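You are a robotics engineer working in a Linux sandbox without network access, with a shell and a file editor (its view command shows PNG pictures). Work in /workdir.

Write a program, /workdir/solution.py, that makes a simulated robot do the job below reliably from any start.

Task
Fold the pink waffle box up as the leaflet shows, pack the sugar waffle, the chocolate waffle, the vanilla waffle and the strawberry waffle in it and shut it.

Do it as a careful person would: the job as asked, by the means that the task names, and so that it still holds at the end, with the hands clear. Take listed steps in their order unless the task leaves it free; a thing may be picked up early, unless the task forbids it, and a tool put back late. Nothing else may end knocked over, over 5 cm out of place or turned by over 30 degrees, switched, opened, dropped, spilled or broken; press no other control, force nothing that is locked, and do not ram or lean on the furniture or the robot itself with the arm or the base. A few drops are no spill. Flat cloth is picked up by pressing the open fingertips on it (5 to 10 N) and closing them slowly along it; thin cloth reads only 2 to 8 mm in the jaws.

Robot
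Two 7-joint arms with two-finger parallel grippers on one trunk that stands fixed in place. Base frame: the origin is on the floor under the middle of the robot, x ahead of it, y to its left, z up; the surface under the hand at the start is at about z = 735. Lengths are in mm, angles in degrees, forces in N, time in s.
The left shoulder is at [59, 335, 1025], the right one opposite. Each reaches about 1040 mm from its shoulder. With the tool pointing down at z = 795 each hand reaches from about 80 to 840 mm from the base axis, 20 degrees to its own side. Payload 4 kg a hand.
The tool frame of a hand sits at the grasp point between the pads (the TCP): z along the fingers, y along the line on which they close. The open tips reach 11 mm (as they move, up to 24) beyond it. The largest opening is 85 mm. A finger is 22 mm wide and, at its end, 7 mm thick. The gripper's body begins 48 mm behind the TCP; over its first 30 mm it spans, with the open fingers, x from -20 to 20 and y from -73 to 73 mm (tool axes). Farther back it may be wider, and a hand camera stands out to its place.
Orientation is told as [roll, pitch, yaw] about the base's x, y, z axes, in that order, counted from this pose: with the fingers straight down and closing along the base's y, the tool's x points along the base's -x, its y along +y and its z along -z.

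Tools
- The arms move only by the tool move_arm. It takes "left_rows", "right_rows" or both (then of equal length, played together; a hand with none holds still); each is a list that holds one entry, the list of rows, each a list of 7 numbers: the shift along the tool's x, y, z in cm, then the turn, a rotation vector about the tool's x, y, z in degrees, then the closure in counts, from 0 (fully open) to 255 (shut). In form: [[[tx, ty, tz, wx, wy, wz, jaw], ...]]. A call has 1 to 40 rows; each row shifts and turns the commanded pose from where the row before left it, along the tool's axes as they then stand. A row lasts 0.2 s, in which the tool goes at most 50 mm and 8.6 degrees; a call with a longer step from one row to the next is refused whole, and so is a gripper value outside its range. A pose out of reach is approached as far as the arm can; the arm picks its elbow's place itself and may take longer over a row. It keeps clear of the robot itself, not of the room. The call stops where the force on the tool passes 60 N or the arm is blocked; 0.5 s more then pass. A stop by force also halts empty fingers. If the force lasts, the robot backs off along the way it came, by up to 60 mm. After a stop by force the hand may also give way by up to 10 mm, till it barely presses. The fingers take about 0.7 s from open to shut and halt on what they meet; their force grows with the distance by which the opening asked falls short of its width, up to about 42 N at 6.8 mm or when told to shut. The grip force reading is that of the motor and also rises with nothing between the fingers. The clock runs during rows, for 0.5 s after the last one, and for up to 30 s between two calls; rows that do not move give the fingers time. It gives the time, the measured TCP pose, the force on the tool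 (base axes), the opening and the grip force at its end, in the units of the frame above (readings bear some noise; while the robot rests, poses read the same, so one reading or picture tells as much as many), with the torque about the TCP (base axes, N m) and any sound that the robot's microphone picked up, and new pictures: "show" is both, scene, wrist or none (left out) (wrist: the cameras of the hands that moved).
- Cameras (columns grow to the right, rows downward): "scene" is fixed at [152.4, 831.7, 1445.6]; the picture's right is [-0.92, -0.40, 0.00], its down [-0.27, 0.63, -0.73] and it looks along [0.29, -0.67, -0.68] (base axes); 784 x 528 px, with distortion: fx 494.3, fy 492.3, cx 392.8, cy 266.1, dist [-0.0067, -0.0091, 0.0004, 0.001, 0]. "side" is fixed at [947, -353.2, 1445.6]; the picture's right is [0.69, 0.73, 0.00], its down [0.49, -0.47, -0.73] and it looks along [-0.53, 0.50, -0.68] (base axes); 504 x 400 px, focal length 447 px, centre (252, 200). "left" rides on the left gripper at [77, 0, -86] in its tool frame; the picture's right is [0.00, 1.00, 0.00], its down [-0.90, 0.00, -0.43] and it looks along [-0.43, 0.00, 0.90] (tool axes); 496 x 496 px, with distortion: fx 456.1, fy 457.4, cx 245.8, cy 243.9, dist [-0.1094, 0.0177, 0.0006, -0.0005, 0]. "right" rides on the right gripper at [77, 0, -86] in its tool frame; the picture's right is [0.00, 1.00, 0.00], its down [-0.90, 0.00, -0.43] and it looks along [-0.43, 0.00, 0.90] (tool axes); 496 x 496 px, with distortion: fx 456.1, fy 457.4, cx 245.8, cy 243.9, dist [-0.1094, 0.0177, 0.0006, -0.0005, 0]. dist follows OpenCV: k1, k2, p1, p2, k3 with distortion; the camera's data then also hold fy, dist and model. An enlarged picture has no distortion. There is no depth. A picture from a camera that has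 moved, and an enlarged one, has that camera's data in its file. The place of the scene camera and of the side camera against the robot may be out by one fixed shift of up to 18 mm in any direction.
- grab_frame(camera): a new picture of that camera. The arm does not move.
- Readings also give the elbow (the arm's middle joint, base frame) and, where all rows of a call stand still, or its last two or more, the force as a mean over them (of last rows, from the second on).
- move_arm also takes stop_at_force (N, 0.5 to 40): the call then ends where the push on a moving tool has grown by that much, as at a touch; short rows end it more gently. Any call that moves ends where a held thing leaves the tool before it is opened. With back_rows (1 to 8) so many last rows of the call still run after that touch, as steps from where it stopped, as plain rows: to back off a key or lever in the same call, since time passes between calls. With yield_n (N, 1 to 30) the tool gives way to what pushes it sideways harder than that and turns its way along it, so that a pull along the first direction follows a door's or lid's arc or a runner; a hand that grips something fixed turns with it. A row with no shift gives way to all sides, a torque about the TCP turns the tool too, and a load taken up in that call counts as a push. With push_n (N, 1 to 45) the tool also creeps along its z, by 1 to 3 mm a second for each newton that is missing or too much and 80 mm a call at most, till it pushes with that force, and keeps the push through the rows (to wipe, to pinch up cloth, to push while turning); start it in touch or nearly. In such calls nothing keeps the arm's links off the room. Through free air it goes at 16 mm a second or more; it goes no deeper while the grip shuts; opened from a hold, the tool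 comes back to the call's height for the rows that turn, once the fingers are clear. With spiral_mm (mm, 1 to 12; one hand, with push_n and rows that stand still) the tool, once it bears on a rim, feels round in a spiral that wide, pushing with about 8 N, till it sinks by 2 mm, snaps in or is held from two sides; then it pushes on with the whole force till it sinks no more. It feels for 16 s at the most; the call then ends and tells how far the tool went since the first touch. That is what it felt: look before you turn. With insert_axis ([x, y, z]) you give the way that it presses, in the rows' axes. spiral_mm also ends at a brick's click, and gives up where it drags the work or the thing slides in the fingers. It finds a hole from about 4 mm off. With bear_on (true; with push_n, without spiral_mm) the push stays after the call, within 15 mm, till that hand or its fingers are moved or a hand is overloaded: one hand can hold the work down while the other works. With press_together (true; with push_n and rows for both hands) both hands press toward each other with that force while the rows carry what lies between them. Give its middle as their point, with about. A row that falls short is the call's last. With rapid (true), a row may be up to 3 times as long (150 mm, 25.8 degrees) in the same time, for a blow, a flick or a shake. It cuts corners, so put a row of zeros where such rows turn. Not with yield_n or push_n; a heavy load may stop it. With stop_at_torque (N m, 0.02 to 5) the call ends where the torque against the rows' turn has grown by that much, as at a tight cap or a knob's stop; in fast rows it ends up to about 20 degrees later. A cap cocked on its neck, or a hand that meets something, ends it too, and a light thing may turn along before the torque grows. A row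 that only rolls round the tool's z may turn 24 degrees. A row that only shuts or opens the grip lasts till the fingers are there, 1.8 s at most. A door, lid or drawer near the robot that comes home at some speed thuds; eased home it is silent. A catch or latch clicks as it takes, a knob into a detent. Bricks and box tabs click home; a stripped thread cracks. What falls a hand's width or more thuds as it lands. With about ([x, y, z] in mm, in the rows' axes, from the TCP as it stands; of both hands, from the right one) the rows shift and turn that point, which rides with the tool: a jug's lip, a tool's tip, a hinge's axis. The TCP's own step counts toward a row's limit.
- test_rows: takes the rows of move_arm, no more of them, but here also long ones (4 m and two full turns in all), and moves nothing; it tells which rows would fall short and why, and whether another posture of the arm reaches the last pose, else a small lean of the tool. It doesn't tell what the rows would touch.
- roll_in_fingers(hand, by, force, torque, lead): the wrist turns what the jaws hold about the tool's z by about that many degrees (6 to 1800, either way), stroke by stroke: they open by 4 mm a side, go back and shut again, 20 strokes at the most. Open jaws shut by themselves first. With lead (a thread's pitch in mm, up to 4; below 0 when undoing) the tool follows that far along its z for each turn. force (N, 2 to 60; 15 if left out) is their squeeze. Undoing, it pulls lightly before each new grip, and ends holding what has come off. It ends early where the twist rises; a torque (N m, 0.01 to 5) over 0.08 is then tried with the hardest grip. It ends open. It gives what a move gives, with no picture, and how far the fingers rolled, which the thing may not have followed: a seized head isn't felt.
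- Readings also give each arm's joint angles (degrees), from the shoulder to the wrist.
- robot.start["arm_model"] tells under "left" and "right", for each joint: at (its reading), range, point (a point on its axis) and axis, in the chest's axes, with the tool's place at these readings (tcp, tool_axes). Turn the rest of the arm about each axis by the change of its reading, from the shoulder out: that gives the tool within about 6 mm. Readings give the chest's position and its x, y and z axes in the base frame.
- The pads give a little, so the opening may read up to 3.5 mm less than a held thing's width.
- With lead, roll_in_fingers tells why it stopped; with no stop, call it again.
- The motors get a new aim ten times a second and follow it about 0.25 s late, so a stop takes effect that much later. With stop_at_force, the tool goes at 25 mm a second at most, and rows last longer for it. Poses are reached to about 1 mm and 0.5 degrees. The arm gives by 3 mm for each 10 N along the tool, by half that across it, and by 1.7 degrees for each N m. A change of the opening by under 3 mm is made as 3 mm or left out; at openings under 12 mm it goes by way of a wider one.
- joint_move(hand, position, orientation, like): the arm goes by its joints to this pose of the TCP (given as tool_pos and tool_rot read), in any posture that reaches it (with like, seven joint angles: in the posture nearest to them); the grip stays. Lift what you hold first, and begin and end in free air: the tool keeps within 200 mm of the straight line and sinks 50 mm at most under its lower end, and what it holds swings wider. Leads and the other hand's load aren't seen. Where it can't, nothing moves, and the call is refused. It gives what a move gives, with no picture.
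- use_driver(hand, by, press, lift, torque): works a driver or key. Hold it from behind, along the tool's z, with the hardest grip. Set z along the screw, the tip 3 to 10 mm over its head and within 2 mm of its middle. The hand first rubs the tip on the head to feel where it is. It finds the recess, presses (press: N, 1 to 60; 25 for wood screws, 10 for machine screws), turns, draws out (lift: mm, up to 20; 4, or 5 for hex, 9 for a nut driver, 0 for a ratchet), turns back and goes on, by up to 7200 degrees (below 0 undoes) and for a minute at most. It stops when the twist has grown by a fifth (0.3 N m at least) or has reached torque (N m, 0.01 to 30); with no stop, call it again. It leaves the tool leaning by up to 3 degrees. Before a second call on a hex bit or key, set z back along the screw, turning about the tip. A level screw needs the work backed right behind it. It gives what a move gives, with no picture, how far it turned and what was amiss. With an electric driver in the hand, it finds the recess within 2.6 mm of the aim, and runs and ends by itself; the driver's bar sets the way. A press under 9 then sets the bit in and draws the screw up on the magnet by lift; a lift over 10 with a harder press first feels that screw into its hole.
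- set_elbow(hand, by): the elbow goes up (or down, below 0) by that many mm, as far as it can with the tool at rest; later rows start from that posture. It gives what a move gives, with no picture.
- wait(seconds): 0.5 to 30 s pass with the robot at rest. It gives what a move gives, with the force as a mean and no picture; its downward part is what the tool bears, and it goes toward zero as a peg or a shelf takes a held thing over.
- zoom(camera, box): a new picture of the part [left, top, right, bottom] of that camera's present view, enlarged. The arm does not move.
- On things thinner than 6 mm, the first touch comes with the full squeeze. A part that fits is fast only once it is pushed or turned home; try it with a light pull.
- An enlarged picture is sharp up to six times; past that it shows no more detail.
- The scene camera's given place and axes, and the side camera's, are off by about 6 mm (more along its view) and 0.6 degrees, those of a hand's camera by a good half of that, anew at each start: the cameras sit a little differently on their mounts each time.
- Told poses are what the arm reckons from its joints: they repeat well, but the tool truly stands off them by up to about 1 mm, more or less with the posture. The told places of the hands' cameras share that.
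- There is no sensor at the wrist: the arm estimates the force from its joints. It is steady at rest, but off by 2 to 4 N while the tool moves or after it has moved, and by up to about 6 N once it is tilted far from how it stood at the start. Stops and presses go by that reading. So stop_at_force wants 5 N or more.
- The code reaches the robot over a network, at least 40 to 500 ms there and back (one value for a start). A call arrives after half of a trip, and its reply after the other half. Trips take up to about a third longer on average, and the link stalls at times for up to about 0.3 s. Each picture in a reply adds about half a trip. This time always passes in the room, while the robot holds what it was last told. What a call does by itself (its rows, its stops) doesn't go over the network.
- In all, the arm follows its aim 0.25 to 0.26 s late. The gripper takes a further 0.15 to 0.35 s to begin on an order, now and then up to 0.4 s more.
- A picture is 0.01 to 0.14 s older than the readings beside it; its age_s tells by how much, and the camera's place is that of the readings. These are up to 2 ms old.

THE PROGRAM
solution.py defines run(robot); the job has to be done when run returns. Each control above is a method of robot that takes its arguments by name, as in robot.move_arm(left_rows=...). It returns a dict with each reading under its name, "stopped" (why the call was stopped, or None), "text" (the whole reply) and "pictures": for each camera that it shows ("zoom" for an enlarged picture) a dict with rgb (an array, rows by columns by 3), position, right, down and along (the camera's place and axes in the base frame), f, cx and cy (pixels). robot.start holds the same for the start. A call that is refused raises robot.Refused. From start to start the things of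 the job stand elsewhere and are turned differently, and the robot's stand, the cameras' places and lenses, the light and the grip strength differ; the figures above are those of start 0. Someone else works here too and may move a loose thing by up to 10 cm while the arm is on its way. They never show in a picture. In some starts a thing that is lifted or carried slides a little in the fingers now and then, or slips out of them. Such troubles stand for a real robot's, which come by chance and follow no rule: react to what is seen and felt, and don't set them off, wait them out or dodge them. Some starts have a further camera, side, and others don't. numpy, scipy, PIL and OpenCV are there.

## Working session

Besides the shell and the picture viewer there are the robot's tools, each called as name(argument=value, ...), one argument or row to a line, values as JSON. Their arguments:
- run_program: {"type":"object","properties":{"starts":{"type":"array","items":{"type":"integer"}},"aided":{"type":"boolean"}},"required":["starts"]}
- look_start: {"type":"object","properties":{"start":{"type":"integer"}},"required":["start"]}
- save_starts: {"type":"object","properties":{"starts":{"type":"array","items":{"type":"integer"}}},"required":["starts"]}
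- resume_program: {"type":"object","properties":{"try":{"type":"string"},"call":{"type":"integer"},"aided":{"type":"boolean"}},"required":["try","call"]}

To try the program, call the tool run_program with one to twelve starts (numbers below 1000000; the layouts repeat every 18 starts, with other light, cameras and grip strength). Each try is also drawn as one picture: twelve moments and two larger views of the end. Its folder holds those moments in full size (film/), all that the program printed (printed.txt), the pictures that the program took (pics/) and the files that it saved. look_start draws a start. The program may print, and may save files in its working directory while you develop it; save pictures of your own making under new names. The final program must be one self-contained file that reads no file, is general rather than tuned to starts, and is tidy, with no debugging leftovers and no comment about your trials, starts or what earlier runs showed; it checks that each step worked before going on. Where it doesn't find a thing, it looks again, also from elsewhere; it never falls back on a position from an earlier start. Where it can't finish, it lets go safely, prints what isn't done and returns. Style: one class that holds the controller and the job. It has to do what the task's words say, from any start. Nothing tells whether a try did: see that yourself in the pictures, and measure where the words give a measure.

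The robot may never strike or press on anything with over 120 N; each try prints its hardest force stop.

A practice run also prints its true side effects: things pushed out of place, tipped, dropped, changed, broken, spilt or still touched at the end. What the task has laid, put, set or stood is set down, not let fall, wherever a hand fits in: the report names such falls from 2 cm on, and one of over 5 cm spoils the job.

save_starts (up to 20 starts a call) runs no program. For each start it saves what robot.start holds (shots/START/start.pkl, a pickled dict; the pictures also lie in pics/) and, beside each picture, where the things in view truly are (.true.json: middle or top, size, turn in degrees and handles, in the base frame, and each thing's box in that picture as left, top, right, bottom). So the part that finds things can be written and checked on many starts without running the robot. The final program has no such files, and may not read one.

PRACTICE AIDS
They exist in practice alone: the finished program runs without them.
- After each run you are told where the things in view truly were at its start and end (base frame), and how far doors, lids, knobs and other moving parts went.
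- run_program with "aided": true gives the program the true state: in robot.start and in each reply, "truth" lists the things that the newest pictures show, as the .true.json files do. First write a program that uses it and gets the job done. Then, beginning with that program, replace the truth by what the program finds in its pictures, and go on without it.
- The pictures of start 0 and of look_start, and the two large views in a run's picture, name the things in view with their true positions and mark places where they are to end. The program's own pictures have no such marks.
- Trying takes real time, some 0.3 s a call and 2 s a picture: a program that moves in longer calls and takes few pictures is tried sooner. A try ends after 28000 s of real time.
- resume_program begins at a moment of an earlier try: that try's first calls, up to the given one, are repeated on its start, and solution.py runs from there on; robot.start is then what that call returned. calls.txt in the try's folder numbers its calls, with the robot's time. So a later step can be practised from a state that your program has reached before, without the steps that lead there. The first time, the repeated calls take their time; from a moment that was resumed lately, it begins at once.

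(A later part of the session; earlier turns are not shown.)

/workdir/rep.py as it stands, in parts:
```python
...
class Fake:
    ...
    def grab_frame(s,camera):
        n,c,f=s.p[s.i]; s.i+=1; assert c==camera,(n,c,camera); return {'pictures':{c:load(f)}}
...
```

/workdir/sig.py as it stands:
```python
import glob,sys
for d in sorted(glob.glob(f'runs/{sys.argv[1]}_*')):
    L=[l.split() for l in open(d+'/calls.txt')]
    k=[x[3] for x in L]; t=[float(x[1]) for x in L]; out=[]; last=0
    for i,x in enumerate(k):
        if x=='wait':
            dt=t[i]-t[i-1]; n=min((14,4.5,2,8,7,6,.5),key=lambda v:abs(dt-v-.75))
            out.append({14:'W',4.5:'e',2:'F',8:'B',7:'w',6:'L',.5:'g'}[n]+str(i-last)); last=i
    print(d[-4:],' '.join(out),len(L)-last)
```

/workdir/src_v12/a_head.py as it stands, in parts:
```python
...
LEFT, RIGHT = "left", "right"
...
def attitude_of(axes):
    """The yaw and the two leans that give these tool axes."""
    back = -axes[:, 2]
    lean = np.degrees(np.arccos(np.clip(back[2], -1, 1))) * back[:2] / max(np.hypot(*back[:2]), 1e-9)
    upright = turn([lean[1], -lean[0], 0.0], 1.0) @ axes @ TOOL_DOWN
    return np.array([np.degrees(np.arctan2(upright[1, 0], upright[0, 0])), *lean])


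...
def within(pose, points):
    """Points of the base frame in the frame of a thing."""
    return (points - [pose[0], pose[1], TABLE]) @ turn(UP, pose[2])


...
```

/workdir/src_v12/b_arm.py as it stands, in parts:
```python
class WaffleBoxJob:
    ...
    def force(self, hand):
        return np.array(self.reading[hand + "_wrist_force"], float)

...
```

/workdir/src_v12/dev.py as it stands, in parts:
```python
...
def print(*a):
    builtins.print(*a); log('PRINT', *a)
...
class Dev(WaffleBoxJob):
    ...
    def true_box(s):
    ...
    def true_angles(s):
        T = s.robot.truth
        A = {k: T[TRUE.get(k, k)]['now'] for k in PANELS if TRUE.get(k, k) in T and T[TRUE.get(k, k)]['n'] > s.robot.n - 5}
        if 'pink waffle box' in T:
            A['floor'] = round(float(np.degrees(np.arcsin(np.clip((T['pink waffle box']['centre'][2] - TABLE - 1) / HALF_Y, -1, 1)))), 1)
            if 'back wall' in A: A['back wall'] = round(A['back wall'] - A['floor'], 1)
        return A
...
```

```bash
cd /workdir && for n in 113 119; do python3 sig.py $n; done; cat /tmp/sh.py; cat mkmark.py; cat build.py; cat src/dev.py
```

```text
7002 W33 W40 e23 e4 e23 e4 F25 B31 w43 w27 w27 g36 g27 g27 g28 L53 8
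7003 W32 W40 e24 e4 e24 e4 F25 B31 w28 w42 w27 g36 g27 g27 g27 L55 8
7004 W32 W40 e39 e4 e23 e4 F26 B30 w43 w42 w27 g37 g27 g27 g27 L52 8
7005 W33 W40 e23 e4 e38 e4 F26 B45 w43 w28 w28 g37 g27 g27 g27 L53 8
7006 W32 W41 e23 e4 e23 e4 F26 B30 w43 w28 w27 g36 g27 g47 g27 L52 8
7007 W32 W40 e23 e4 e23 e4 F25 B30 w28 w43 w28 g36 g27 g28 g7 g26 g27 L52 8
7008 W32 W40 e23 e4 e23 e4 F26 B31 w43 w27 w27 g36 g3 g27 g3 g27 g27 g3 g3 L55 8
7009 W32 W40 e24 e4 e23 e4 F26 B32 w43 w27 w27 g36 g27 g6 g26 g27 g28 L53 8
7010 W32 W40 e23 e4 e23 e4 F41 B30 w43 w27 w28 g36 g27 g27 g27 L52 8
7011 W32 W41 e23 e4 e38 e4 F40 B30 w43 w43 w28 g37 g47 g3 g27 g27 L53 8
7012 W32 W40 e24 e4 e38 e4 F26 B31 w43 w27 w28 g36 g27 g27 g27 g3 L53 8
7013 W32 W40 e23 e4 e24 e4 F26 B31 w28 w43 w27 g37 g27 g7 g29 g27 g27 L52 8
7014 W32 W40 e23 e4 e23 e4 F25 B30 w42 w27 w28 g37 g28 g27 g27 L55 L40 L36 8
7015 W32 W40 e24 e4 e23 e4 F25 B31 w43 w26 w27 g36 g28 g27 g3 g3 g27 L52 8
7016 W33 W40 e24 e4 e39 e23 e4 F26 B30 w43 w42 w27 g37 g27 g28 g27 L53 8
7017 W32 W40 e23 e4 e24 e23 e4 F25 B30 w43 w27 w27 g36 g27 g27 g27 L52 8
7018 W33 W41 e23 e4 e23 e4 F26 B31 w43 w28 w27 g36 g27 g27 g27 L55 8
7019 W33 W41 e23 e4 e23 e4 F25 B30 w43 w28 w28 g52 g29 g31 g28 g4 L53 8
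import sys
from PIL import Image, ImageDraw
d=sys.argv[1]; names=sys.argv[3:]; cols=int(sys.argv[2])
ims=[]
for n in names:
    im=Image.open(f'{d}/pics/{n}.png').convert('RGB'); im=im.resize((int(im.width*400/im.height),400)) ; ImageDraw.Draw(im).text((4,4),n,fill=(255,255,0)); ims.append(im)
w=max(i.width for i in ims)
S=Image.new('RGB',(w*cols,400*((len(ims)+cols-1)//cols)))
for k,i in enumerate(ims): S.paste(i,(w*(k%cols),400*(k//cols)))
S.save('/tmp/sheet.png')
# makes a mark for a try of the final build, from its survey's pictures:  mkmark.py RUN
from rep import *
run=sys.argv[1]; j=J(Fake(run)); j.talk=False; j.survey()
d=pickle.load(open('runs/097_start5013/mark_front_ears.pkl','rb'))
for k in ('mounts','casts','tray','leaflet','box'): d['state'][k]=getattr(j,k)
d['n']=-1; pickle.dump(d,open(f'runs/{run}/mark_s.pkl','wb')); print(d['state'].keys(), d['state']['angles'], d['state']['done'])
import sys, glob, base64, pickle
# usage: build.py script.py [run_dir:mark[:call] ...]   |   build.py final
parts = sorted(glob.glob('src/[a-z]_*.py'))
if sys.argv[1] == 'final':
    txt = ''.join(open(p).read() for p in parts)
else:
    txt = ''.join(open(p).read() for p in parts if not p.endswith('z_run.py'))
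    state = {}
    for arg in sys.argv[2:]:
        run, mark, *call = arg.split(':'); raw = open(f'runs/{run}/mark_{mark}.pkl', 'rb').read()
        n = int(call[0]) if call else pickle.loads(raw)['n']
        clock = next((float(l.split()[1]) for l in open(f'runs/{run}/calls.txt') if l.split()[0] == str(n)), 0.0)
        state[clock] = base64.b64encode(raw).decode(), n, arg; print(run, 'resume at call', n, clock)
    txt += open('src/dev.py').read() + f'\nSTATE = {state!r}\n' + open(sys.argv[1]).read()
open('solution.py', 'w').write(txt); compile(txt, 'solution.py', 'exec')

# ======================================================================== development only
import json, pickle, base64, time, traceback, builtins
np.set_printoptions(precision=1, suppress=True, linewidth=220)
PIV = {'right side': (106.3, 0), 'left side': (-106.3, 0), 'back wall': (0, 85.5), 'front wall': (0, -85.5)}
TRUE = {'far wall': 'right side', 'near wall': 'left side', 'far front ear': 'right front ear', 'far back ear': 'right back ear', 'near front ear': 'left front ear',
        'near back ear': 'left back ear', 'rim': 'wall top', 'far wing': 'right lid wing', 'near wing': 'left lid wing', 'flap': 'lid flap'}
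def log(*a):
    with open('log.txt', 'a') as f: builtins.print(*a, file=f)
def print(*a):
    builtins.print(*a); log('PRINT', *a)
def segd(a, b, c, d):
    t = np.linspace(0, 1, 25)[:, None]; return np.linalg.norm((a + t * (b - a))[:, None] - (c + t * (d - c))[None], axis=2).min()
class Spy:
    def __init__(s, robot):
        s.r = robot; s.start = dict(robot.start); s.Refused = robot.Refused; s.job = None; s.n = 0; s.truth = {}; s.note(robot.start)
    def note(s, r):
        for x in r.get('truth') or []: s.truth[x['name'].replace('pink waffle box ', '')] = dict(x, n=s.n)
    def __getattr__(s, name):
        f = getattr(s.r, name)
        def call(**k):
            r = f(**k); s.n += 1; j = s.job; s.note(r)
            open('texts.txt', 'a').write(f'### {s.n} {name}\n' + r['text'] + '\n')
            if name in ('move_arm', 'joint_move', 'set_elbow'):
                ch = []
                for h in (LEFT, RIGHT):
                    tcp, ax, pts, _ = j.kinematics(h, np.array(r[h + '_joint angles'])); ch.append([pts[1], pts[3], pts[5], tcp - 100 * ax[:, 2]])
                gap = min(segd(*ch[0][a:a + 2], *ch[1][b:b + 2]) for a in range(3) for b in range(3))
                for h in (LEFT, RIGHT):
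                    if h + '_rows' in k or k.get('hand') == h:
                        Rb = turn(UP, j.box[2]); p = np.array(r[h + '_tool_pos'])
                        R = Rotation.from_euler('xyz', r[h + '_tool_rot'], degrees=True).as_matrix() @ TOOL_DOWN
                        tip = Rb.T @ (p + tip_reach(min(85, r[h + '_width'])) * R[:, 2] - j.at(0, 0, 0))
                        log(f"#{s.n} {r['clock']:.0f}s {h[0]} tip", tip, 'lag', Rb.T @ (j.aim[h][0] - p), 'att', np.round(attitude_of(Rb.T @ R)).astype(int), 'F', Rb.T @ r[h + '_wrist_force'], f"w{r[h + '_width']} g{r[h + '_gripper_force']}", 'q', np.round(r[h + '_joint angles']).astype(int), f'gap{gap:.0f}', ('STOP ' + r['stopped'][:90] if 'as much as' not in r['stopped'] else 'touch') if r['stopped'] else '')
            if name not in ('grab_frame', 'zoom'):
                for l in r['text'].split('\n'):
                    if l.split(':')[0] not in r and ('allow a turn' not in l or 'out of reach' in l) and 'as much as' not in l or 'out of reach' in l: log('     >', l[:300])
            if r.get('heard'): log('     HEARD', r['heard'])
            return r
        return call
class Dev(WaffleBoxJob):
    def joints(self, hand):
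        return np.array(self.reading[hand + "_joint angles"], float)

    def kinematics(self, hand, joints):
        """The TCP, the tool axes, and each joint's point and axis at these joint angles."""
        arm = self.arms[hand]
        axes = np.array(self.reading["chest axes"], float).T
        shift = np.array(self.reading["chest position"], float)
        points, directions = [], []
        steps = Rotation.from_rotvec(np.radians(joints - arm["at"])[:, None] * np.array(arm["axis"])).as_matrix()
        for point, axis, step in zip(arm["point"], arm["axis"], steps):
            points.append(axes @ point + shift)
            directions.append(axes @ axis)
            axes = axes @ step
            shift = points[-1] - axes @ point
        return axes @ arm["tcp"] + shift, axes @ np.array(arm["tool_axes"]).T, np.array(points), np.array(directions)

    def true_box(s):
        T = s.robot.truth; b = T.get('pink waffle box')
        if not b: return None
        A = [(0, 0)]; P = [b['centre'][:2]]
        for k, v in PIV.items():
            if k in T and T[k]['n'] > b['n'] - 4: A.append(v); P.append(T[k]['pivot'][:2])
        A = np.array(A, float); P = np.array(P, float)
        if b['centre'][2] > TABLE + 8 and 'back wall' in T: A = np.array([PIV['back wall']]); P = np.array([T['back wall']['pivot'][:2]])
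        f = lambda x: np.r_[(A @ turn(UP, x[2])[:2, :2].T + x[:2] - P).ravel(), x[2] - b['yaw']]
        return least_squares(f, [*b['centre'][:2], b['yaw']]).x
    def true_angles(s):
        T = s.robot.truth
        A = {k: T[TRUE.get(k, k)]['now'] for k in PANELS if TRUE.get(k, k) in T and T[TRUE.get(k, k)]['n'] > s.robot.n - 5}
        if 'pink waffle box' in T:
            A['floor'] = round(float(np.degrees(np.arcsin(np.clip((T['pink waffle box']['centre'][2] - TABLE - 1) / HALF_Y, -1, 1)))), 1)
            if 'back wall' in A: A['back wall'] = round(A['back wall'] - A['floor'], 1)
        return A
    def take(s, *cams):
        views = super().take(*cams); s.shots += 1
        pickle.dump(dict(views=[dict(camera=v['camera'], lens=v['lens'], position=v['position'], axes=v['axes'], png=cv2.imencode('.png', v['rgb'])[1]) for v in views], truth=s.robot.truth, true_box=s.true_box(), true_angles=s.true_angles(), box=s.box, angles=dict(s.angles), mounts=dict(s.mounts), n=s.robot.n, step=s.now), open(f'shot_{s.robot.n:04d}.pkl', 'wb'))
        return views
    def fit_box(s, *a, **k):
        s.agree = super().fit_box(*a, **k); return s.agree
    def locate_box(s, views, creases=()):
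        t0 = time.process_time(); ok = super().locate_box(views, creases); t = s.true_box(); A = s.true_angles(); sh = lambda k: ''.join(w[0] for w in k.split()) + (k[-3] if ' w' in k else '') if ' ' in k else k
        log(f'== #{s.robot.n} {s.now} ok={ok} box', s.box, 'err', None if t is None else s.box - t, f'len {s.agree:.0f} wood', np.array([100 * s.on_table_colour(v) for v in views]).astype(int), ' '.join(f'{sh(k)}={s.angles[k]:.0f}/{A.get(k, "?")}' for k in PANELS if k in creases or abs(s.angles[k] - A.get(k, s.angles[k])) > 5), f'cpu{time.process_time() - t0:.1f}')
        return ok
    def locate_neighbours(s, views):
        old = s.tray, s.leaflet; super().locate_neighbours(views); T = s.robot.truth
        for k, a, b in (('waffle tray', old[0], s.tray), ('waffle box leaflet', old[1], s.leaflet)):
            t = T.get(k); t = t and (t['centre'][:2], t['yaw'])
            if a is not b or t != s.last.get(k): log('   ', k, b, 'true', t)
            s.last[k] = t
    def find_waffles(s, view, *a, **k):
        found = super().find_waffles(view, *a, **k); T = s.robot.truth
        log('   waffles', *[f"{fl[:4]} {p} top {h:.0f} " + (f"err {np.r_[p[:2] - T[fl + ' waffle']['centre'][:2], wrap(p[2] - T[fl + ' waffle']['yaw'], 180), h + 725 - T[fl + ' waffle']['centre'][2]]}" if fl + ' waffle' in T else '') for p, h, fl in found])
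        return found
    def drag(s, wall, goal):
        log('DRAG', wall, s.box, '->', goal); super().drag(wall, goal)
    def peek(s):
        for c in ('scene', 'side'):
            if c in s.mounts: s.robot.grab_frame(camera=c)
        t = s.true_box(); A = s.true_angles()
        if t is not None: log('     PEEK', np.r_[within(s.box, np.r_[t[:2], TABLE])[:2], t[2] - s.box[2]], {k: A[k] for k in s.watch if k in A}, 'rimz', s.robot.truth['wall top']['centre'][2] - TABLE, *[(k, within(s.box, np.array(s.robot.truth[k]['centre']))) for k in s.where if k in s.robot.truth])
    def move(s, *a, **k):
        ok = super().move(*a, **k)
        if s.inlid: s.peek()
        return ok
    where = ('inner wall',); peeks = (); inlid = False; watch = ('back wall', 'lid', 'flap', 'far wing', 'near wing')
    def shut_lid(s):
        s.inlid = s.now in s.peeks; super().shut_lid(); s.inlid = False
    def make_back(s):
        s.inlid = s.now in s.peeks; super().make_back(); s.inlid = False
    def make_room(s, step):
        super().make_room(step); log('STEP', step, 'box', s.box, 'margin', s.margin(step, s.box[None]))
    def mark(s, name):
        st = {k: v for k, v in s.__dict__.items() if k not in ('robot', 'reading')}
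        pickle.dump(dict(state=st, n=s.robot.n, reading={k: v for k, v in s.reading.items() if k not in ('pictures', 'truth', 'scene', 'side', 'left', 'right')}), open(f'mark_{name.replace(" ", "_")}.pkl', 'wb'))
        log(f'@@ MARK {name} call {s.robot.n} clock {s.reading["clock"]}')
def run(robot):
    key = min(STATE, key=lambda c: abs(c - robot.start['clock'])) if STATE else None
    saved = pickle.loads(base64.b64decode(STATE[key][0])) if STATE else None
    spy = Spy(robot)
    if saved: spy.start = {'pictures': {}, 'arm_model': saved['state']['arms'], **saved['reading'], **spy.start}; spy.n = STATE[key][1]
    j = Dev(spy); j.arms = spy.start['arm_model']; spy.job = j; j.done = []; j.shots = 0; j.now = 'survey'; j.last = {}
    if saved: j.__dict__.update(saved['state']); j.case = STATE[key][2]; j.aim = {h: j.pose(h) for h in (LEFT, RIGHT)} if spy.n != saved['n'] else j.aim
    try:
        script(j)
    except RuntimeError as e:
        print('TROUBLE', e)
    except Exception:
        print(traceback.format_exc())
def whole(j, until=None):
    if not j.done:
        j.survey(); j.done.append('survey'); j.locate_box(j.take()); log('MOUNTS', {k: np.round(v, 2).tolist() for k, v in j.mounts.items()}); j.mark('survey')
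    for step in j.plan():
        if step[0] not in j.done:
            j.now = step[0]; j.fold(*step); j.done.append(step[0]); j.mark(step[0])
            if step[0] == until: return
    print('ALL DONE, clicks', j.clicks)
```

```bash
cd /workdir && for n in $(ls runs | cut -c1-3 | sort | uniq -c | awk '$1>=6{print $2}' | tail -12); do echo == $n; python3 sig.py $n | awk '{n=0; for(i=2;i<=NF;i++) if($i ~ /^e/) n++; if(n!=4) print}'; done; ls runs/122_start8010/pics | sed -n 40,70p; python3 /tmp/sh.py runs/122_start8010 3 $(ls runs/122_start8010/pics | grep png | grep -E '^(09[2-5]|10[89]|11[01])' | sed 's/.png//')
```

```text
== 068
== 069
== 079
4034 w56 31
== 080
== 085
== 086
== 087
== 104
== 105
== 113
== 119
7016 W33 W40 e24 e4 e39 e23 e4 F26 B30 w43 w42 w27 g37 g27 g28 g27 L53 8
7017 W32 W40 e23 e4 e24 e23 e4 F25 B30 w43 w27 w27 g36 g27 g27 g27 L52 8
== 122
8010 W33 W41 e23 e4 e39 e23 e4 F25 B30 w43 w27 w28 g36 g27 g27 g27 L52 8
032_left.png
033_side.json
033_side.png
048_scene.json
048_scene.png
049_right.json
049_right.png
050_left.json
050_left.png
051_side.json
051_side.png
055_scene.json
055_scene.png
056_right.json
056_right.png
057_left.json
057_left.png
058_side.json
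058_side.png
066_scene.json
066_scene.png
067_right.json
067_right.png
068_left.json
068_left.png
069_side.json
069_side.png
071_scene.json
071_scene.png
072_right.json
072_right.png
```

View /tmp/sheet.png

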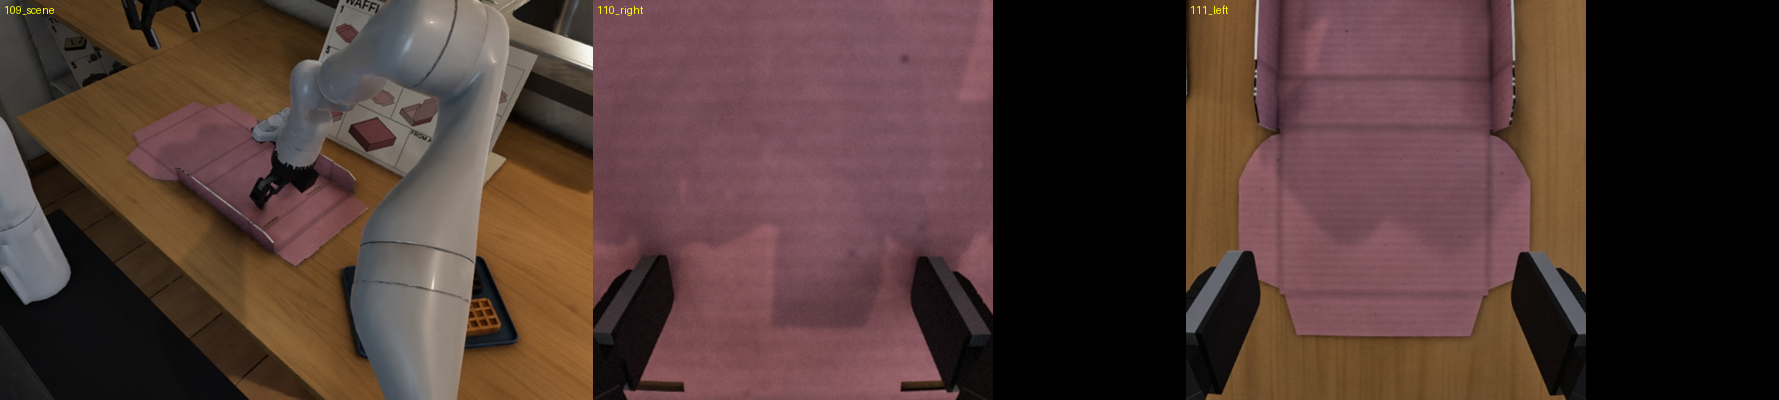

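```bash
cd /workdir && ls runs/122_start8010/pics | grep png | sed -n 38,62p | tr '\n' ' '; for r in 122_start8010 119_start7016 119_start7017; do sed -n 94,108p runs/$r/calls.txt | awk '{printf "%s:%s(%.1f) ", $1,$4,$2-p; p=$2}'; echo; done;  for r in 122_start8011 122_start8012 119_start7018; do sed -n 94,108p runs/$r/calls.txt | awk '{printf "%s:%s(%.1f) ", $1,$4,$2-p; p=$2}'; echo; done; cat runs/121*/log.txt | tail -30 | cut -c1-220; ls -d runs/12[01]*
```

```text
079_scene.png 080_right.png 081_left.png 082_side.png 097_scene.png 098_right.png 099_left.png 100_side.png 102_scene.png 103_right.png 104_left.png 105_side.png 109_scene.png 110_right.png 111_left.png 112_side.png 128_scene.png 129_right.png 130_left.png 131_side.png 134_scene.png 135_right.png 136_left.png 137_side.png 144_scene.png 94:grab_frame(177.3) 95:grab_frame(0.4) 96:move_arm(3.2) 97:move_arm(5.6) 98:wait(5.3) 99:move_arm(1.8) 100:move_arm(3.0) 101:move_arm(4.1) 102:wait(5.3) 103:move_arm(1.6) 104:move_arm(1.6) 105:move_arm(1.6) 106:move_arm(2.6) 107:move_arm(2.2) 108:grab_frame(0.2) 
94:grab_frame(186.0) 95:grab_frame(0.5) 96:move_arm(3.2) 97:move_arm(4.2) 98:wait(5.3) 99:move_arm(1.6) 100:move_arm(2.9) 101:move_arm(4.2) 102:wait(5.3) 103:move_arm(1.3) 104:move_arm(1.0) 105:move_arm(1.8) 106:move_arm(2.7) 107:move_arm(2.3) 108:grab_frame(0.3) 
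94:move_arm(200.7) 95:move_arm(4.3) 96:wait(5.3) 97:move_arm(1.6) 98:move_arm(2.8) 99:move_arm(4.2) 100:wait(5.3) 101:move_arm(1.6) 102:move_arm(1.7) 103:move_arm(1.5) 104:move_arm(2.6) 105:move_arm(2.3) 106:grab_frame(0.3) 107:grab_frame(0.4) 108:grab_frame(0.5) 
94:grab_frame(181.6) 95:move_arm(2.9) 96:move_arm(4.6) 97:wait(5.2) 98:move_arm(1.5) 99:move_arm(3.5) 100:move_arm(4.1) 101:wait(5.2) 102:move_arm(1.5) 103:move_arm(1.8) 104:move_arm(2.5) 105:move_arm(2.1) 106:grab_frame(0.2) 107:grab_frame(0.3) 108:grab_frame(0.3) 
94:grab_frame(164.2) 95:move_arm(3.0) 96:move_arm(4.2) 97:wait(5.2) 98:move_arm(1.5) 99:move_arm(2.6) 100:move_arm(4.6) 101:wait(5.2) 102:move_arm(1.4) 103:move_arm(1.7) 104:move_arm(3.2) 105:move_arm(2.1) 106:grab_frame(0.2) 107:grab_frame(0.2) 108:grab_frame(0.3) 
94:grab_frame(185.4) 95:grab_frame(0.5) 96:move_arm(3.2) 97:move_arm(4.2) 98:wait(5.3) 99:move_arm(1.7) 100:move_arm(3.5) 101:move_arm(4.3) 102:wait(5.3) 103:move_arm(1.6) 104:move_arm(1.8) 105:move_arm(2.7) 106:move_arm(2.3) 107:grab_frame(0.3) 108:grab_frame(0.4) 
BOX [486.  221.6   0.2]
     PEEK [0. 0. 0.] {'far wall': 90.1, 'near wall': 86.3, 'far back ear': 148.7} rimz 1.0 ('inner wall', array([   0.6, -163.6,    1. ]))
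left [95.8 60.2 39.4] [90.1  0.2 -0.7] [ 0.8 -0.4 -0.7]
right [ -0.1 -38.7  15.8] [-89.5  -0.  -20.5] [ 0.2 -3.3 19.5]
runs/120_start7014
runs/121_start7017
```

```bash
cd /workdir && python3 /tmp/sh.py runs/122_start8010 4 109_scene 110_right 111_left 112_side 128_scene 129_right 130_left 131_side; ls runs/122_start8010/film
```

```text
00_0s.png
01_86s.png
02_155s.png
03_280s.png
04_399s.png
05_493s.png
06_584s.png
07_657s.png
08_743s.png
09_816s.png
10_843s.png
11_895s.png
```

View /tmp/sheet.png

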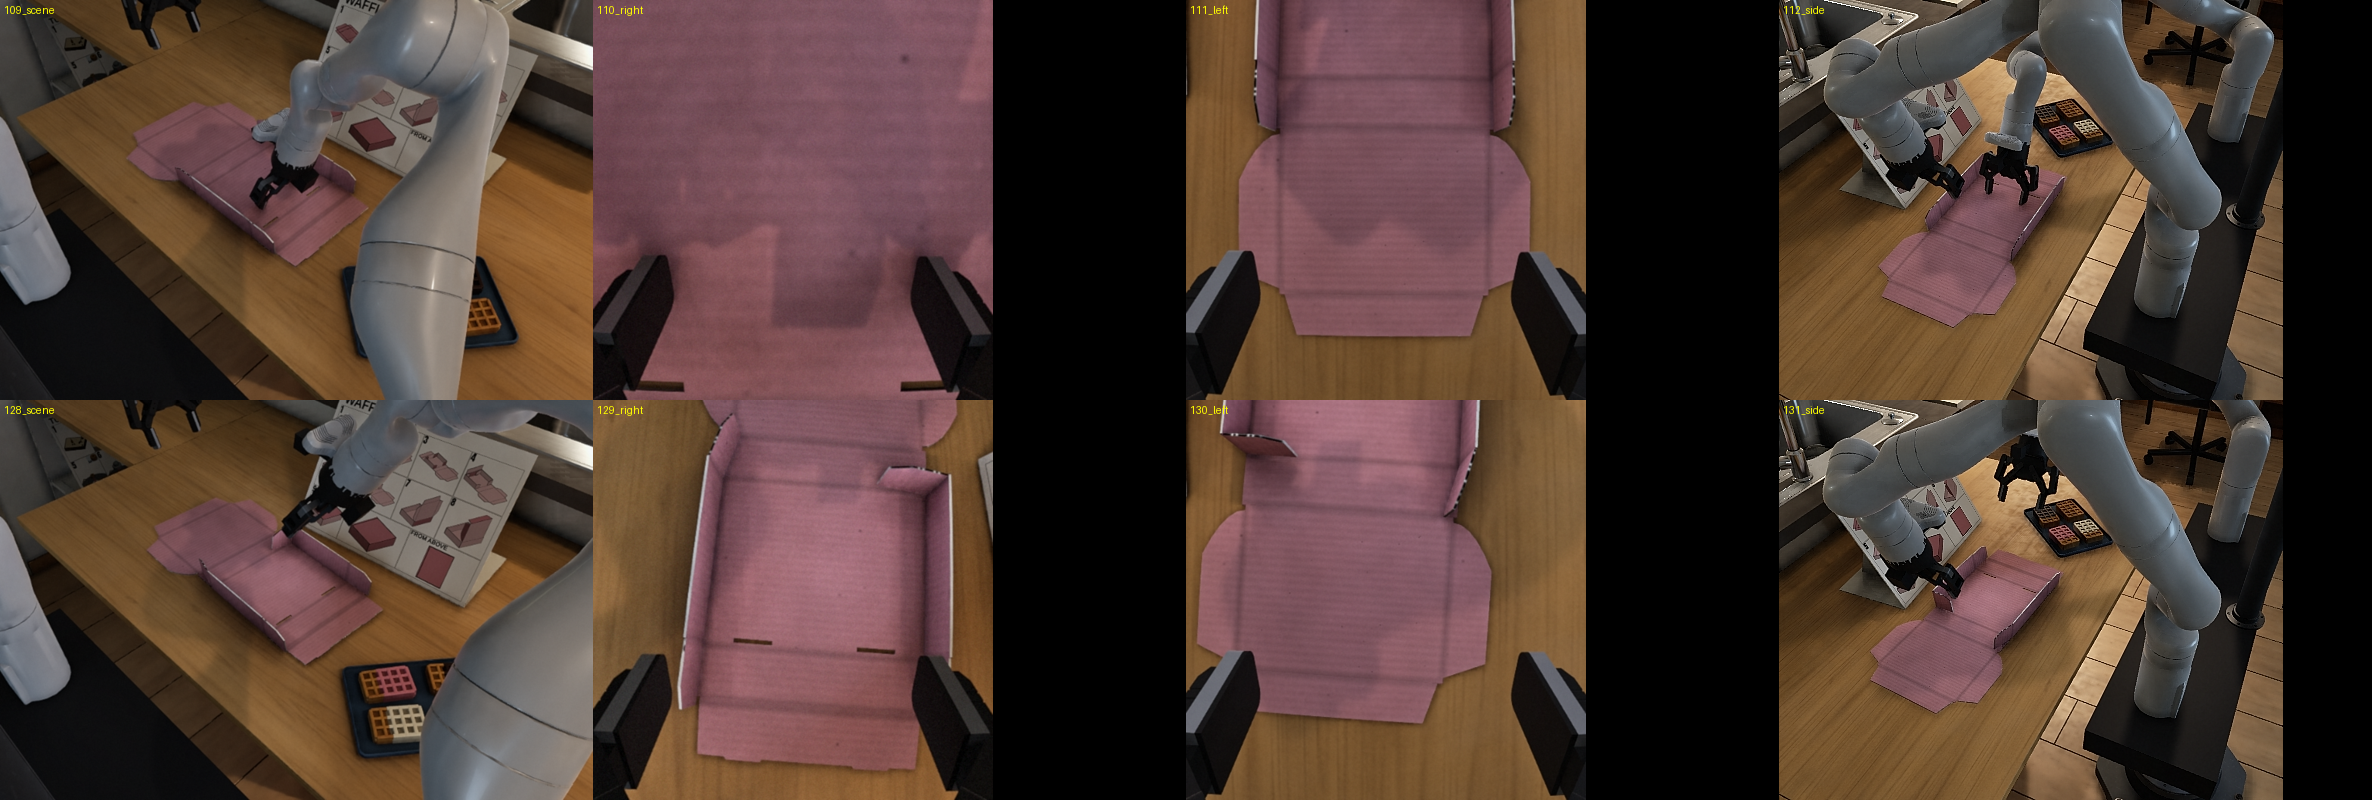

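```bash
cd /workdir && diff final_v10.py final_v12.py | grep '^[<>]' | cut -c1-170 | head -120; cat runs/121*/solution.py | tail -12 | cut -c1-200; python3 mkmark.py 122_start8010
```

```text
> # The openings with which a hand holds the rolled front wall.
> LOOSE_PINCH, TIGHT_PINCH = 8.3, 4.0
> 
< # The fingertips' heights with a waffle, and the grip that holds it without leaving a dent.
< CARRYING_HEIGHT, SHIFTING_HEIGHT, LOWEST_HEIGHT = 70.0, 45.0, 7.0
> # The fingertips' heights with a waffle, that of its top as it crosses a wall, and the grip that leaves no dent.
> CARRYING_HEIGHT, LOWEST_HEIGHT, CROSSING_TOP = 45.0, 7.0, 84.0
< HANDLES = {"floor": (20.0, LEFT, HALF_X, 72.0, 270.0, 34.0), "back wall": (20.0, RIGHT, 0.0, RIM / 2 - HALF_Y, 0.0, 26.0),
> HANDLES = {"floor": (20.0, LEFT, HALF_X, 72.0, 270.0, 34.0), "back wall": (20.0, RIGHT, 0.0, RIM / 2 - HALF_Y, 0.0, 33.0),
<         """Sets a crease to the angle with which the box covers most pink and least table."""
>         """Sets a crease to the angle with which the box covers most pink and least table; the front wall stops at the ears."""
<         for angle in np.r_[expected, np.arange(0.0, 125.0, 8.0)]:
>         for angle in np.r_[expected, np.arange(0.0, 90.0 if crease == "front wall" else 125.0, 8.0)]:
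<             way = [self.straddle(outer, 8.0, opening) for opening in np.linspace(34, 4, 7)]
<             self.move(hand, way + [self.straddle(outer + 2.0, height, 4.0) for height in (8, 8, 10, 12, 14, 16, 16, 16)])
>             way = [self.straddle(outer, 8.0, opening) for opening in np.linspace(34.0, TIGHT_PINCH, 7)]
>             self.move(hand, way + [self.straddle(outer + 2.0, height, TIGHT_PINCH) for height in (8, 8, 10, 12, 14, 16, 16, 16)])
<                 self.move(hand, [self.straddle(outer + 2.0, 9.0, 4.0)] * 2 + [self.straddle(outer, 9.0, 8.3)] * 4)
>                 self.move(hand, [self.straddle(outer + 2.0, 9.0, TIGHT_PINCH)] * 2 + [self.straddle(outer, 9.0, LOOSE_PINCH)] * 4)
<         """Presses the rim down beside the pinch, till the inner wall's two tabs have clicked into their slots; that squares the sides."""
>         """Presses the rim down beside the pinch, till the inner wall's two tabs have clicked into their slots; that squares the sides.
> 
>         A loose pinch lets the wall sink easily, and a tight one draws the tabs off the slots' edges.
>         """
<         for force in (15.0, 25.0, 38.0):
<             if self.clicks < 2:
<                 self.move(LEFT, [(over[0] - 36.0 * UP, axes)], step=3.0, stop_at_force=force)
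>         for pinch, force in ((LOOSE_PINCH, 15.0), (LOOSE_PINCH, 25.0), (TIGHT_PINCH, 25.0), (TIGHT_PINCH, 38.0), (LOOSE_PINCH, 38.0)):
>             if pinch != self.opening[RIGHT]:
>                 self.move(RIGHT, [(*self.aim[RIGHT], pinch)] * 4)
>             self.move(LEFT, [(over[0] - 36.0 * UP, axes)], step=3.0, stop_at_force=force)
>             if self.clicks >= 2:
>                 break
>         if self.clicks < 2:
>             raise RuntimeError("the inner wall's tabs have not clicked home")
<         self.clicks = 0
>         if self.angles["front wall"] < 70.0:
>             self.clicks = 0
>     def free_from_wall(self, pose, top):
>         """Makes room for the fingers between a waffle and the box's wall; tells whether that was needed."""
>         x, y, _ = within(self.box, np.array([*pose[:2], TABLE]))
>         if self.in_box(pose, 0.0) and not self.in_box(pose, FINGER_ROOM):
>             self.draw_off_wall(pose, top)
>         elif abs(x) < HALF_X + WAFFLE[0] and -52.0 < y + HALF_Y < 0.0:
>             self.drag(HANDLES["back wall"][1:], self.box + self.along(0, y + HALF_Y + 75.0, 0))
>         else:
>             return False
>         return True
> 
<     def carry(self, x, y):
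<         """Takes the waffle to just over a place in the box, keeping it as low as the walls allow."""
<         height = SHIFTING_HEIGHT if self.in_box((*self.aim[RIGHT][0][:2], 0.0), 0.0) else CARRYING_HEIGHT
<         for _ in range(3):
<             before = self.box
<             self.shift(RIGHT, (TABLE + height + tip_reach(50.0) - self.aim[RIGHT][0][2]) * UP, step=20.0)
<             self.travel(RIGHT, *self.tip_at(self.at(x, y, height), self.axes(0), 50.0), height=0.0)
<             free = self.shift(RIGHT, (SHIFTING_HEIGHT - height) * UP, stop_at_force=7.0)
>     def carry(self, x, y, bite):
>         """Takes the waffle to just over a place in the box; it is kept low, and rises only to get over a wall."""
>         low, high = CARRYING_HEIGHT, CROSSING_TOP - bite
>         self.locate_box(self.take())
>         for attempt in range(3):
>             before, place = self.box, self.aim[RIGHT][0]
>             if attempt == 0 and within(self.box, place)[1] < -HALF_Y - WAFFLE[1]:
>                 stops = [(-150.0, low), (-129.0, high), (-40.0, high), (-27.0, low), (y, low)]
>             elif attempt == 0 and self.in_box((*place[:2], 0.0), 0.0):
>                 stops = [(y, low)]
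>             else:
>                 stops = [(y, high), (y, low)]
>             way = [self.tip_at(self.at(x, *stop), self.axes(0), 50.0) for stop in stops]
>             self.shift(RIGHT, (way[0][0][2] - place[2]) * UP, step=20.0)
>             free = self.move(RIGHT, way)
<             height = CARRYING_HEIGHT
<         self.carry(x, y)
<         pose, top, _ = self.waffle_near(self.aim[RIGHT][0], SHIFTING_HEIGHT + bite, 25.0)
>         self.carry(x, y, bite)
>         pose, top, _ = self.waffle_near(self.aim[RIGHT][0], CARRYING_HEIGHT + bite, 25.0)
<         down = max(LOWEST_HEIGHT, CARD + WAFFLE[2] - (top - SHIFTING_HEIGHT))
<         way = [self.tip_at(self.at(x, y, tips), self.axes(0, 0, lean), 50.0) for tips in (SHIFTING_HEIGHT, down + 20.0, down)]
>         down = max(LOWEST_HEIGHT, CARD + WAFFLE[2] - (top - CARRYING_HEIGHT))
>         way = [self.tip_at(self.at(x, y, tips), self.axes(0, 0, lean), 50.0) for tips in (CARRYING_HEIGHT, down + 20.0, down)]
<                 if self.in_box(pose, 0.0) and not self.in_box(pose, FINGER_ROOM):
<                     self.draw_off_wall(pose, top)
>                 if self.free_from_wall(pose, top):
<             ("lid", self.shut_lid, {"back wall": (80.0, 88.0, 100.0), "lid": (84.0, 93.0, 130.0)}),
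>             ("lid", self.shut_lid, {"back wall": (80.0, 88.0, 100.0), "lid": (84.0, 93.0, 130.0), "front wall": (70.0, 90.0, 110.0)}),
        for h in (LEFT, RIGHT): log(h, within(j.box, j.aim[h][0]), attitude_of(j.aim[h][1]), j.force(h))
    else:
        j.watch = ('far wall', 'near wall', 'far wing', 'near wing', 'lid', 'flap', 'back wall'); j.where = ('lid', 'right lid wing', 'left lid wing')
        j.opening = {LEFT: 76.0, RIGHT: 85.0}
        for h in (LEFT, RIGHT): log(h, within(j.box, j.aim[h][0]), attitude_of(j.aim[h][1]), j.force(h))
        log('want', within(j.box, j.lid_pusher(170.0)[0]))
        j.peek()
        for a in np.arange(172.0, 186.0, 4.0):
            j.move(LEFT, [j.lid_pusher(a)], stop_at_force=12.0); j.peek()
        j.rest(6.0); j.peek()
        j.shift(LEFT, j.along(0, 10, 20), step=5.0); j.peek()
        j.shift(LEFT, j.along(0, 0, 60)); j.rest(3.0); j.peek()
dict_keys(['shoulder', 'aim', 'opening', 'relief', 'clicks', 'pinched', 'carrying', 'mounts', 'casts', 'angles', 'box', 'tray', 'leaflet', 'arms', 'done', 'shots', 'now', 'last', 'agree']) {'floor': 0.0, 'far wall': np.float64(84.71808142126395), 'near wall': np.float64(84.33269757455861), 'far front ear': np.float64(87.18240090896724), 'far back ear': np.float64(83.22728148339792), 'near front ear': np.float64(87.86506689054663), 'near back ear': np.float64(89.50678494074855), 'front wall': 0.0, 'rim': 0.0, 'inner wall': 0.0, 'back wall': 0.0, 'lid': 0.0, 'far wing': 0.0, 'near wing': 0.0, 'flap': 0.0} ['survey', 'far wall', 'near wall', 'back ears', 'front ears']
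```

```bash
cd /workdir && cat > exp_ear.py <<'E'
def script(j):
    j.watch = ('far wall', 'near wall', 'far back ear', 'near back ear'); j.where = ()
    print('TEXT', j.reading['text'][:1200].replace('\n', ' | '))
    for c in ('scene', 'side'): j.robot.grab_frame(camera=c)
    j.box = j.true_box(); print('BOX', j.box, j.true_angles())
    for h in (LEFT, RIGHT): print(h, within(j.box, j.aim[h][0]), attitude_of(j.aim[h][1]), j.force(h))
E
python3 build.py exp_ear.py 122_start8010:s:95 122_start8010:s:97 122_start8010:s:99 122_start8010:s:100 122_start8010:s:101
```

```text
122_start8010 resume at call 95 177.7
122_start8010 resume at call 97 186.5
122_start8010 resume at call 99 193.6
122_start8010 resume at call 100 196.6
122_start8010 resume at call 101 200.7
```

resume_program(
  try="122_start8010",
  call=97,
  aided=true,
)

```text
start 8010: the program ran to its end; ended at 188 s after 2 calls; force stops 0; side effects: waffle box is still touched; waffle box right side is still touched; waffle box right back ear is still touched; picture: runs/123_start8010/film.png
truly, at the start (base frame, mm): pink waffle box middle [414.0, 246.0, 736.0], turned -14.0 degrees; sugar waffle middle [491.0, -229.0, 749.0], turned -38.0 degrees; pink waffle box inside top [414.0, 248.0, 737.0], turned -14.0 degrees; chocolate waffle middle [540.0, -171.0, 749.0], turned -43.0 degrees; vanilla waffle middle [404.0, -156.0, 749.0], turned -41.0 degrees; strawberry waffle middle [452.0, -98.0, 749.0], turned -37.0 degrees; pink waffle box right side middle [541.0, 214.0, 736.0], turned to 0.0 degrees (shut 90.0, open 0.0); pink waffle box right front ear middle [513.0, 106.0, 736.0], turned to -0.0 degrees (shut 90.0, open 0.0); pink waffle box front wall middle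 [387.0, 140.0, 736.0], turned to -0.0 degrees (shut 90.0, open 0.0); pink waffle box right back ear middle [567.0, 320.0, 736.0], turned to 0.0 degrees (shut 90.0, open 0.0); pink waffle box wall top middle [380.0, 113.0, 736.0], turned to -0.0 degrees (shut 90.0, open 0.0); pink waffle box inner wall middle [374.0, 88.0, 736.0], turned to -0.0 degrees (shut 90.0, open 0.0); pink waffle box back wall middle [441.0, 353.0, 736.0], turned to -0.0 degrees (shut 90.0, open 0.0); waffle tray middle [472.0, -164.0, 741.0], turned -130.0 degrees; waffle box leaflet middle [789.0, 128.0, 868.0], turned -86.0 degrees; pink waffle box left side middle [287.0, 278.0, 736.0], turned to 0.0 degrees (shut 90.0, open 0.0)
truly, at the end (base frame, mm): pink waffle box middle [481.0, 230.0, 736.0], turned 0.0 degrees; sugar waffle middle [491.0, -229.0, 749.0], turned -38.0 degrees; pink waffle box inside top [481.0, 232.0, 737.0], turned 0.0 degrees; chocolate waffle middle [540.0, -171.0, 749.0], turned -43.0 degrees; vanilla waffle middle [404.0, -156.0, 749.0], turned -41.0 degrees; strawberry waffle middle [452.0, -98.0, 749.0], turned -37.0 degrees; pink waffle box right back ear middle [574.0, 291.0, 761.0], turned to 147.7 degrees (shut 90.0, open 0.0); pink waffle box right side middle [588.0, 231.0, 761.0], turned to 88.7 degrees (shut 90.0, open 0.0); pink waffle box front wall middle [482.0, 120.0, 736.0], turned to 0.0 degrees (shut 90.0, open 0.0); pink waffle box wall top middle [482.0, 93.0, 736.0], turned to 0.0 degrees (shut 90.0, open 0.0); pink waffle box back wall middle [481.0, 340.0, 736.0], turned to 0.0 degrees (shut 90.0, open 0.0); pink waffle box left side middle [373.0, 230.0, 761.0], turned to 84.4 degrees (shut 90.0, open 0.0); pink waffle box inner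 wall middle [482.0, 67.0, 736.0], turned to 0.0 degrees (shut 90.0, open 0.0); pink waffle box right front ear middle [589.0, 119.0, 760.0], turned to -0.6 degrees (shut 90.0, open 0.0); pink waffle box left front ear middle [373.0, 118.0, 760.0], turned to -0.6 degrees (shut 90.0, open 0.0); pink waffle box right lid wing middle [602.0, 449.0, 736.0], turned to 0.0 degrees (shut 90.0, open 0.0)
truly, parts that move: pink waffle box right side turns from 90 (shut) to 0 (open) degrees: 0 at the start, 0 to 140.1 on the way, 88.7 at the end; pink waffle box right front ear turns from 90 (shut) to 0 (open) degrees: -0 at the start, -9 to -0 on the way, -0.6 at the end; pink waffle box front wall turns from 90 (shut) to 0 (open) degrees: -0 at the start, -0 to 0.1 on the way, 0 at the end; pink waffle box right back ear turns from 90 (shut) to 0 (open) degrees: 0 at the start, -9 to 147.8 on the way, 147.7 at the end; pink waffle box wall top turns from 90 (shut) to 0 (open) degrees: -0 at the start, -0 to -0 on the way, 0 at the end; pink waffle box inner wall turns from 90 (shut) to 0 (open) degrees: -0 at the start, -0 to -0 on the way, 0 at the end; pink waffle box back wall turns from 90 (shut) to 0 (open) degrees: -0 at the start, -0 to -0 on the way, 0 at the end; pink waffle box left side turns from 90 (shut) to 0 (open) degrees: 0 at the start, 0 to 141.7 on the way, 84.4 at the end
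TEXT clock: 186.5 | left_tool_pos: [576.2, 288.7, 774.8] | left_tool_rot: [0.0, -0.1, 90.1] | left_wrist_force: [-1.3, 0.9, 0.2] | left_torque: [0.04, 0.01, -0.14] | left_width: 25.2 | left_gripper_force: 0.5 | left_joint angles: [-5.8, 48.1, -17.1, 90.3, 18.3, 44.4, 70.8] | left_elbow: [370.1, 366.9, 1307.1] | right_tool_pos: [481.1, 189.9, 750.8] | right_tool_rot: [0.2, 21.0, -90.2] | right_wrist_force: [-0.5, 0.8, 19.1] | right_still pressing with: 20 | right_torque: [-0.09, 0.05, -0.45] | right_width: 86.0 | right_gripper_force: 2.2 | right_joint angles: [31.4, 60.6, -25.5, 74.3, 12.3, 33.4, 38.6] | right_elbow: [375.3, -145.1, 1232.9] | left joints allow a turn about the tool's z of: [140.0, -310.0] | chest position: [-0.2, -0.0, 1024.9] | chest axes: [[1.0, 0.0, 0.0003], [0.0, 1.0, 0.0001], [-0.0003, -0.0001, 1.0]]
BOX [481.4 230.4   0.3] {'far wall': 88.7, 'near wall': 84.4, 'far front ear': -0.6, 'far back ear': 147.7, 'near front ear': -0.6, 'front wall': 0.0, 'rim': 0.0, 'inner wall': 0.0, 'back wall': 0.0, 'far wing': 0.0, 'floor': 0.0}
left [95.1 57.9 39.8] [90.1  0.  -0.1] [-1.3  0.9  0.2]
right [ -0.5 -40.5  15.8] [-90.2  -0.3 -21. ] [-0.5  0.8 19.1]
```

resume_program(
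  try="122_start8010",
  call=100,
  aided=true,
)

```text
start 8010: the program ran to its end; ended at 198 s after 2 calls; force stops 0; side effects: waffle box is still touched; picture: runs/124_start8010/film.png
truly, at the start (base frame, mm): pink waffle box middle [414.0, 246.0, 736.0], turned -14.0 degrees; sugar waffle middle [491.0, -229.0, 749.0], turned -38.0 degrees; pink waffle box inside top [414.0, 248.0, 737.0], turned -14.0 degrees; chocolate waffle middle [540.0, -171.0, 749.0], turned -43.0 degrees; vanilla waffle middle [404.0, -156.0, 749.0], turned -41.0 degrees; strawberry waffle middle [452.0, -98.0, 749.0], turned -37.0 degrees; pink waffle box right side middle [541.0, 214.0, 736.0], turned to 0.0 degrees (shut 90.0, open 0.0); pink waffle box right front ear middle [513.0, 106.0, 736.0], turned to -0.0 degrees (shut 90.0, open 0.0); pink waffle box front wall middle [387.0, 140.0, 736.0], turned to -0.0 degrees (shut 90.0, open 0.0); pink waffle box right back ear middle [567.0, 320.0, 736.0], turned to 0.0 degrees (shut 90.0, open 0.0); pink waffle box wall top middle [380.0, 113.0, 736.0], turned to -0.0 degrees (shut 90.0, open 0.0); pink waffle box inner wall middle [374.0, 88.0, 736.0], turned to -0.0 degrees (shut 90.0, open 0.0); pink waffle box back wall middle [441.0, 353.0, 736.0], turned to -0.0 degrees (shut 90.0, open 0.0); waffle tray middle [472.0, -164.0, 741.0], turned -130.0 degrees; waffle box leaflet middle [789.0, 128.0, 868.0], turned -86.0 degrees; pink waffle box left side middle [287.0, 278.0, 736.0], turned to 0.0 degrees (shut 90.0, open 0.0)
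truly, at the end (base frame, mm): pink waffle box middle [481.0, 230.0, 736.0], turned 0.0 degrees; sugar waffle middle [491.0, -229.0, 749.0], turned -38.0 degrees; pink waffle box inside top [481.0, 232.0, 737.0], turned 0.0 degrees; chocolate waffle middle [540.0, -171.0, 749.0], turned -43.0 degrees; vanilla waffle middle [404.0, -156.0, 749.0], turned -41.0 degrees; strawberry waffle middle [452.0, -98.0, 749.0], turned -37.0 degrees; pink waffle box left back ear middle [372.0, 339.0, 760.0], turned to -0.6 degrees (shut 90.0, open 0.0); pink waffle box front wall middle [482.0, 120.0, 736.0], turned to 0.0 degrees (shut 90.0, open 0.0); pink waffle box wall top middle [482.0, 93.0, 736.0], turned to 0.0 degrees (shut 90.0, open 0.0); pink waffle box left lid wing middle [360.0, 449.0, 736.0], turned to 0.1 degrees (shut 90.0, open 0.0); pink waffle box left side middle [373.0, 230.0, 761.0], turned to 84.4 degrees (shut 90.0, open 0.0); pink waffle box right side middle [590.0, 231.0, 760.0], turned to 83.6 degrees (shut 90.0, open 0.0); pink waffle box inner wall middle [482.0, 67.0, 736.0], turned to 0.0 degrees (shut 90.0, open 0.0); pink waffle box left front ear middle [373.0, 118.0, 760.0], turned to -0.6 degrees (shut 90.0, open 0.0); pink waffle box right front ear middle [591.0, 119.0, 760.0], turned to -0.6 degrees (shut 90.0, open 0.0); pink waffle box back wall middle [481.0, 340.0, 736.0], turned to 0.0 degrees (shut 90.0, open 0.0)
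truly, parts that move: pink waffle box right side turns from 90 (shut) to 0 (open) degrees: 0 at the start, 0 to 89 on the way, 83.6 at the end; pink waffle box right front ear turns from 90 (shut) to 0 (open) degrees: -0 at the start, -0.6 to -0 on the way, -0.6 at the end; pink waffle box front wall turns from 90 (shut) to 0 (open) degrees: -0 at the start, -0 to -0 on the way, 0 at the end; pink waffle box right back ear turns from 90 (shut) to 0 (open) degrees: 0 at the start, 0 to 147.8 on the way, 86.2 at the end; pink waffle box wall top turns from 90 (shut) to 0 (open) degrees: -0 at the start, -0 to -0 on the way, 0 at the end; pink waffle box inner wall turns from 90 (shut) to 0 (open) degrees: -0 at the start, -0 to -0 on the way, 0 at the end; pink waffle box back wall turns from 90 (shut) to 0 (open) degrees: -0 at the start, -0 to -0 on the way, 0 at the end; pink waffle box left side turns from 90 (shut) to 0 (open) degrees: 0 at the start, 0 to 84.4 on the way, 84.4 at the end
TEXT clock: 196.6 | left_tool_pos: [338.5, 350.9, 774.5] | left_tool_rot: [0.2, 0.3, 90.1] | left_wrist_force: [-0.4, 0.5, -0.2] | left_torque: [0.16, -0.14, -0.06] | left_width: 22.0 | left_gripper_force: 0.0 | left_joint angles: [-14.5, 30.7, -12.6, 136.7, 24.8, 14.7, 69.4] | left_elbow: [265.1, 388.9, 1387.1] | right_tool_pos: [481.3, 189.9, 750.8] | right_tool_rot: [0.1, 20.9, -90.2] | right_wrist_force: [-0.8, 0.4, 20.1] | right_still pressing with: 20 | right_torque: [-0.21, 0.18, -0.42] | right_width: 86.0 | right_gripper_force: 2.3 | right_joint angles: [31.4, 60.7, -25.6, 74.1, 12.3, 33.7, 38.7] | right_elbow: [375.3, -145.1, 1232.9] | left joints allow a turn about the tool's z of: [160.0, -350.0] | chest position: [-0.2, -0.0, 1024.9] | chest axes: [[1.0, 0.0, 0.0003], [0.0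, 1.0, 0.0001], [-0.0003, -0.0001, 1.0]]
BOX [481.4 230.4   0.3] {'far wall': 83.6, 'near wall': 84.4, 'far front ear': -0.6, 'far back ear': 86.2, 'near front ear': -0.6, 'near back ear': -0.6, 'front wall': 0.0, 'rim': 0.0, 'inner wall': 0.0, 'back wall': 0.0, 'near wing': 0.1, 'floor': 0.0}
left [-142.3  121.2   39.5] [90.1  0.2  0.3] [-0.4  0.5 -0.2]
right [ -0.3 -40.5  15.8] [-90.2  -0.2 -20.9] [-0.8  0.4 20.1]
```

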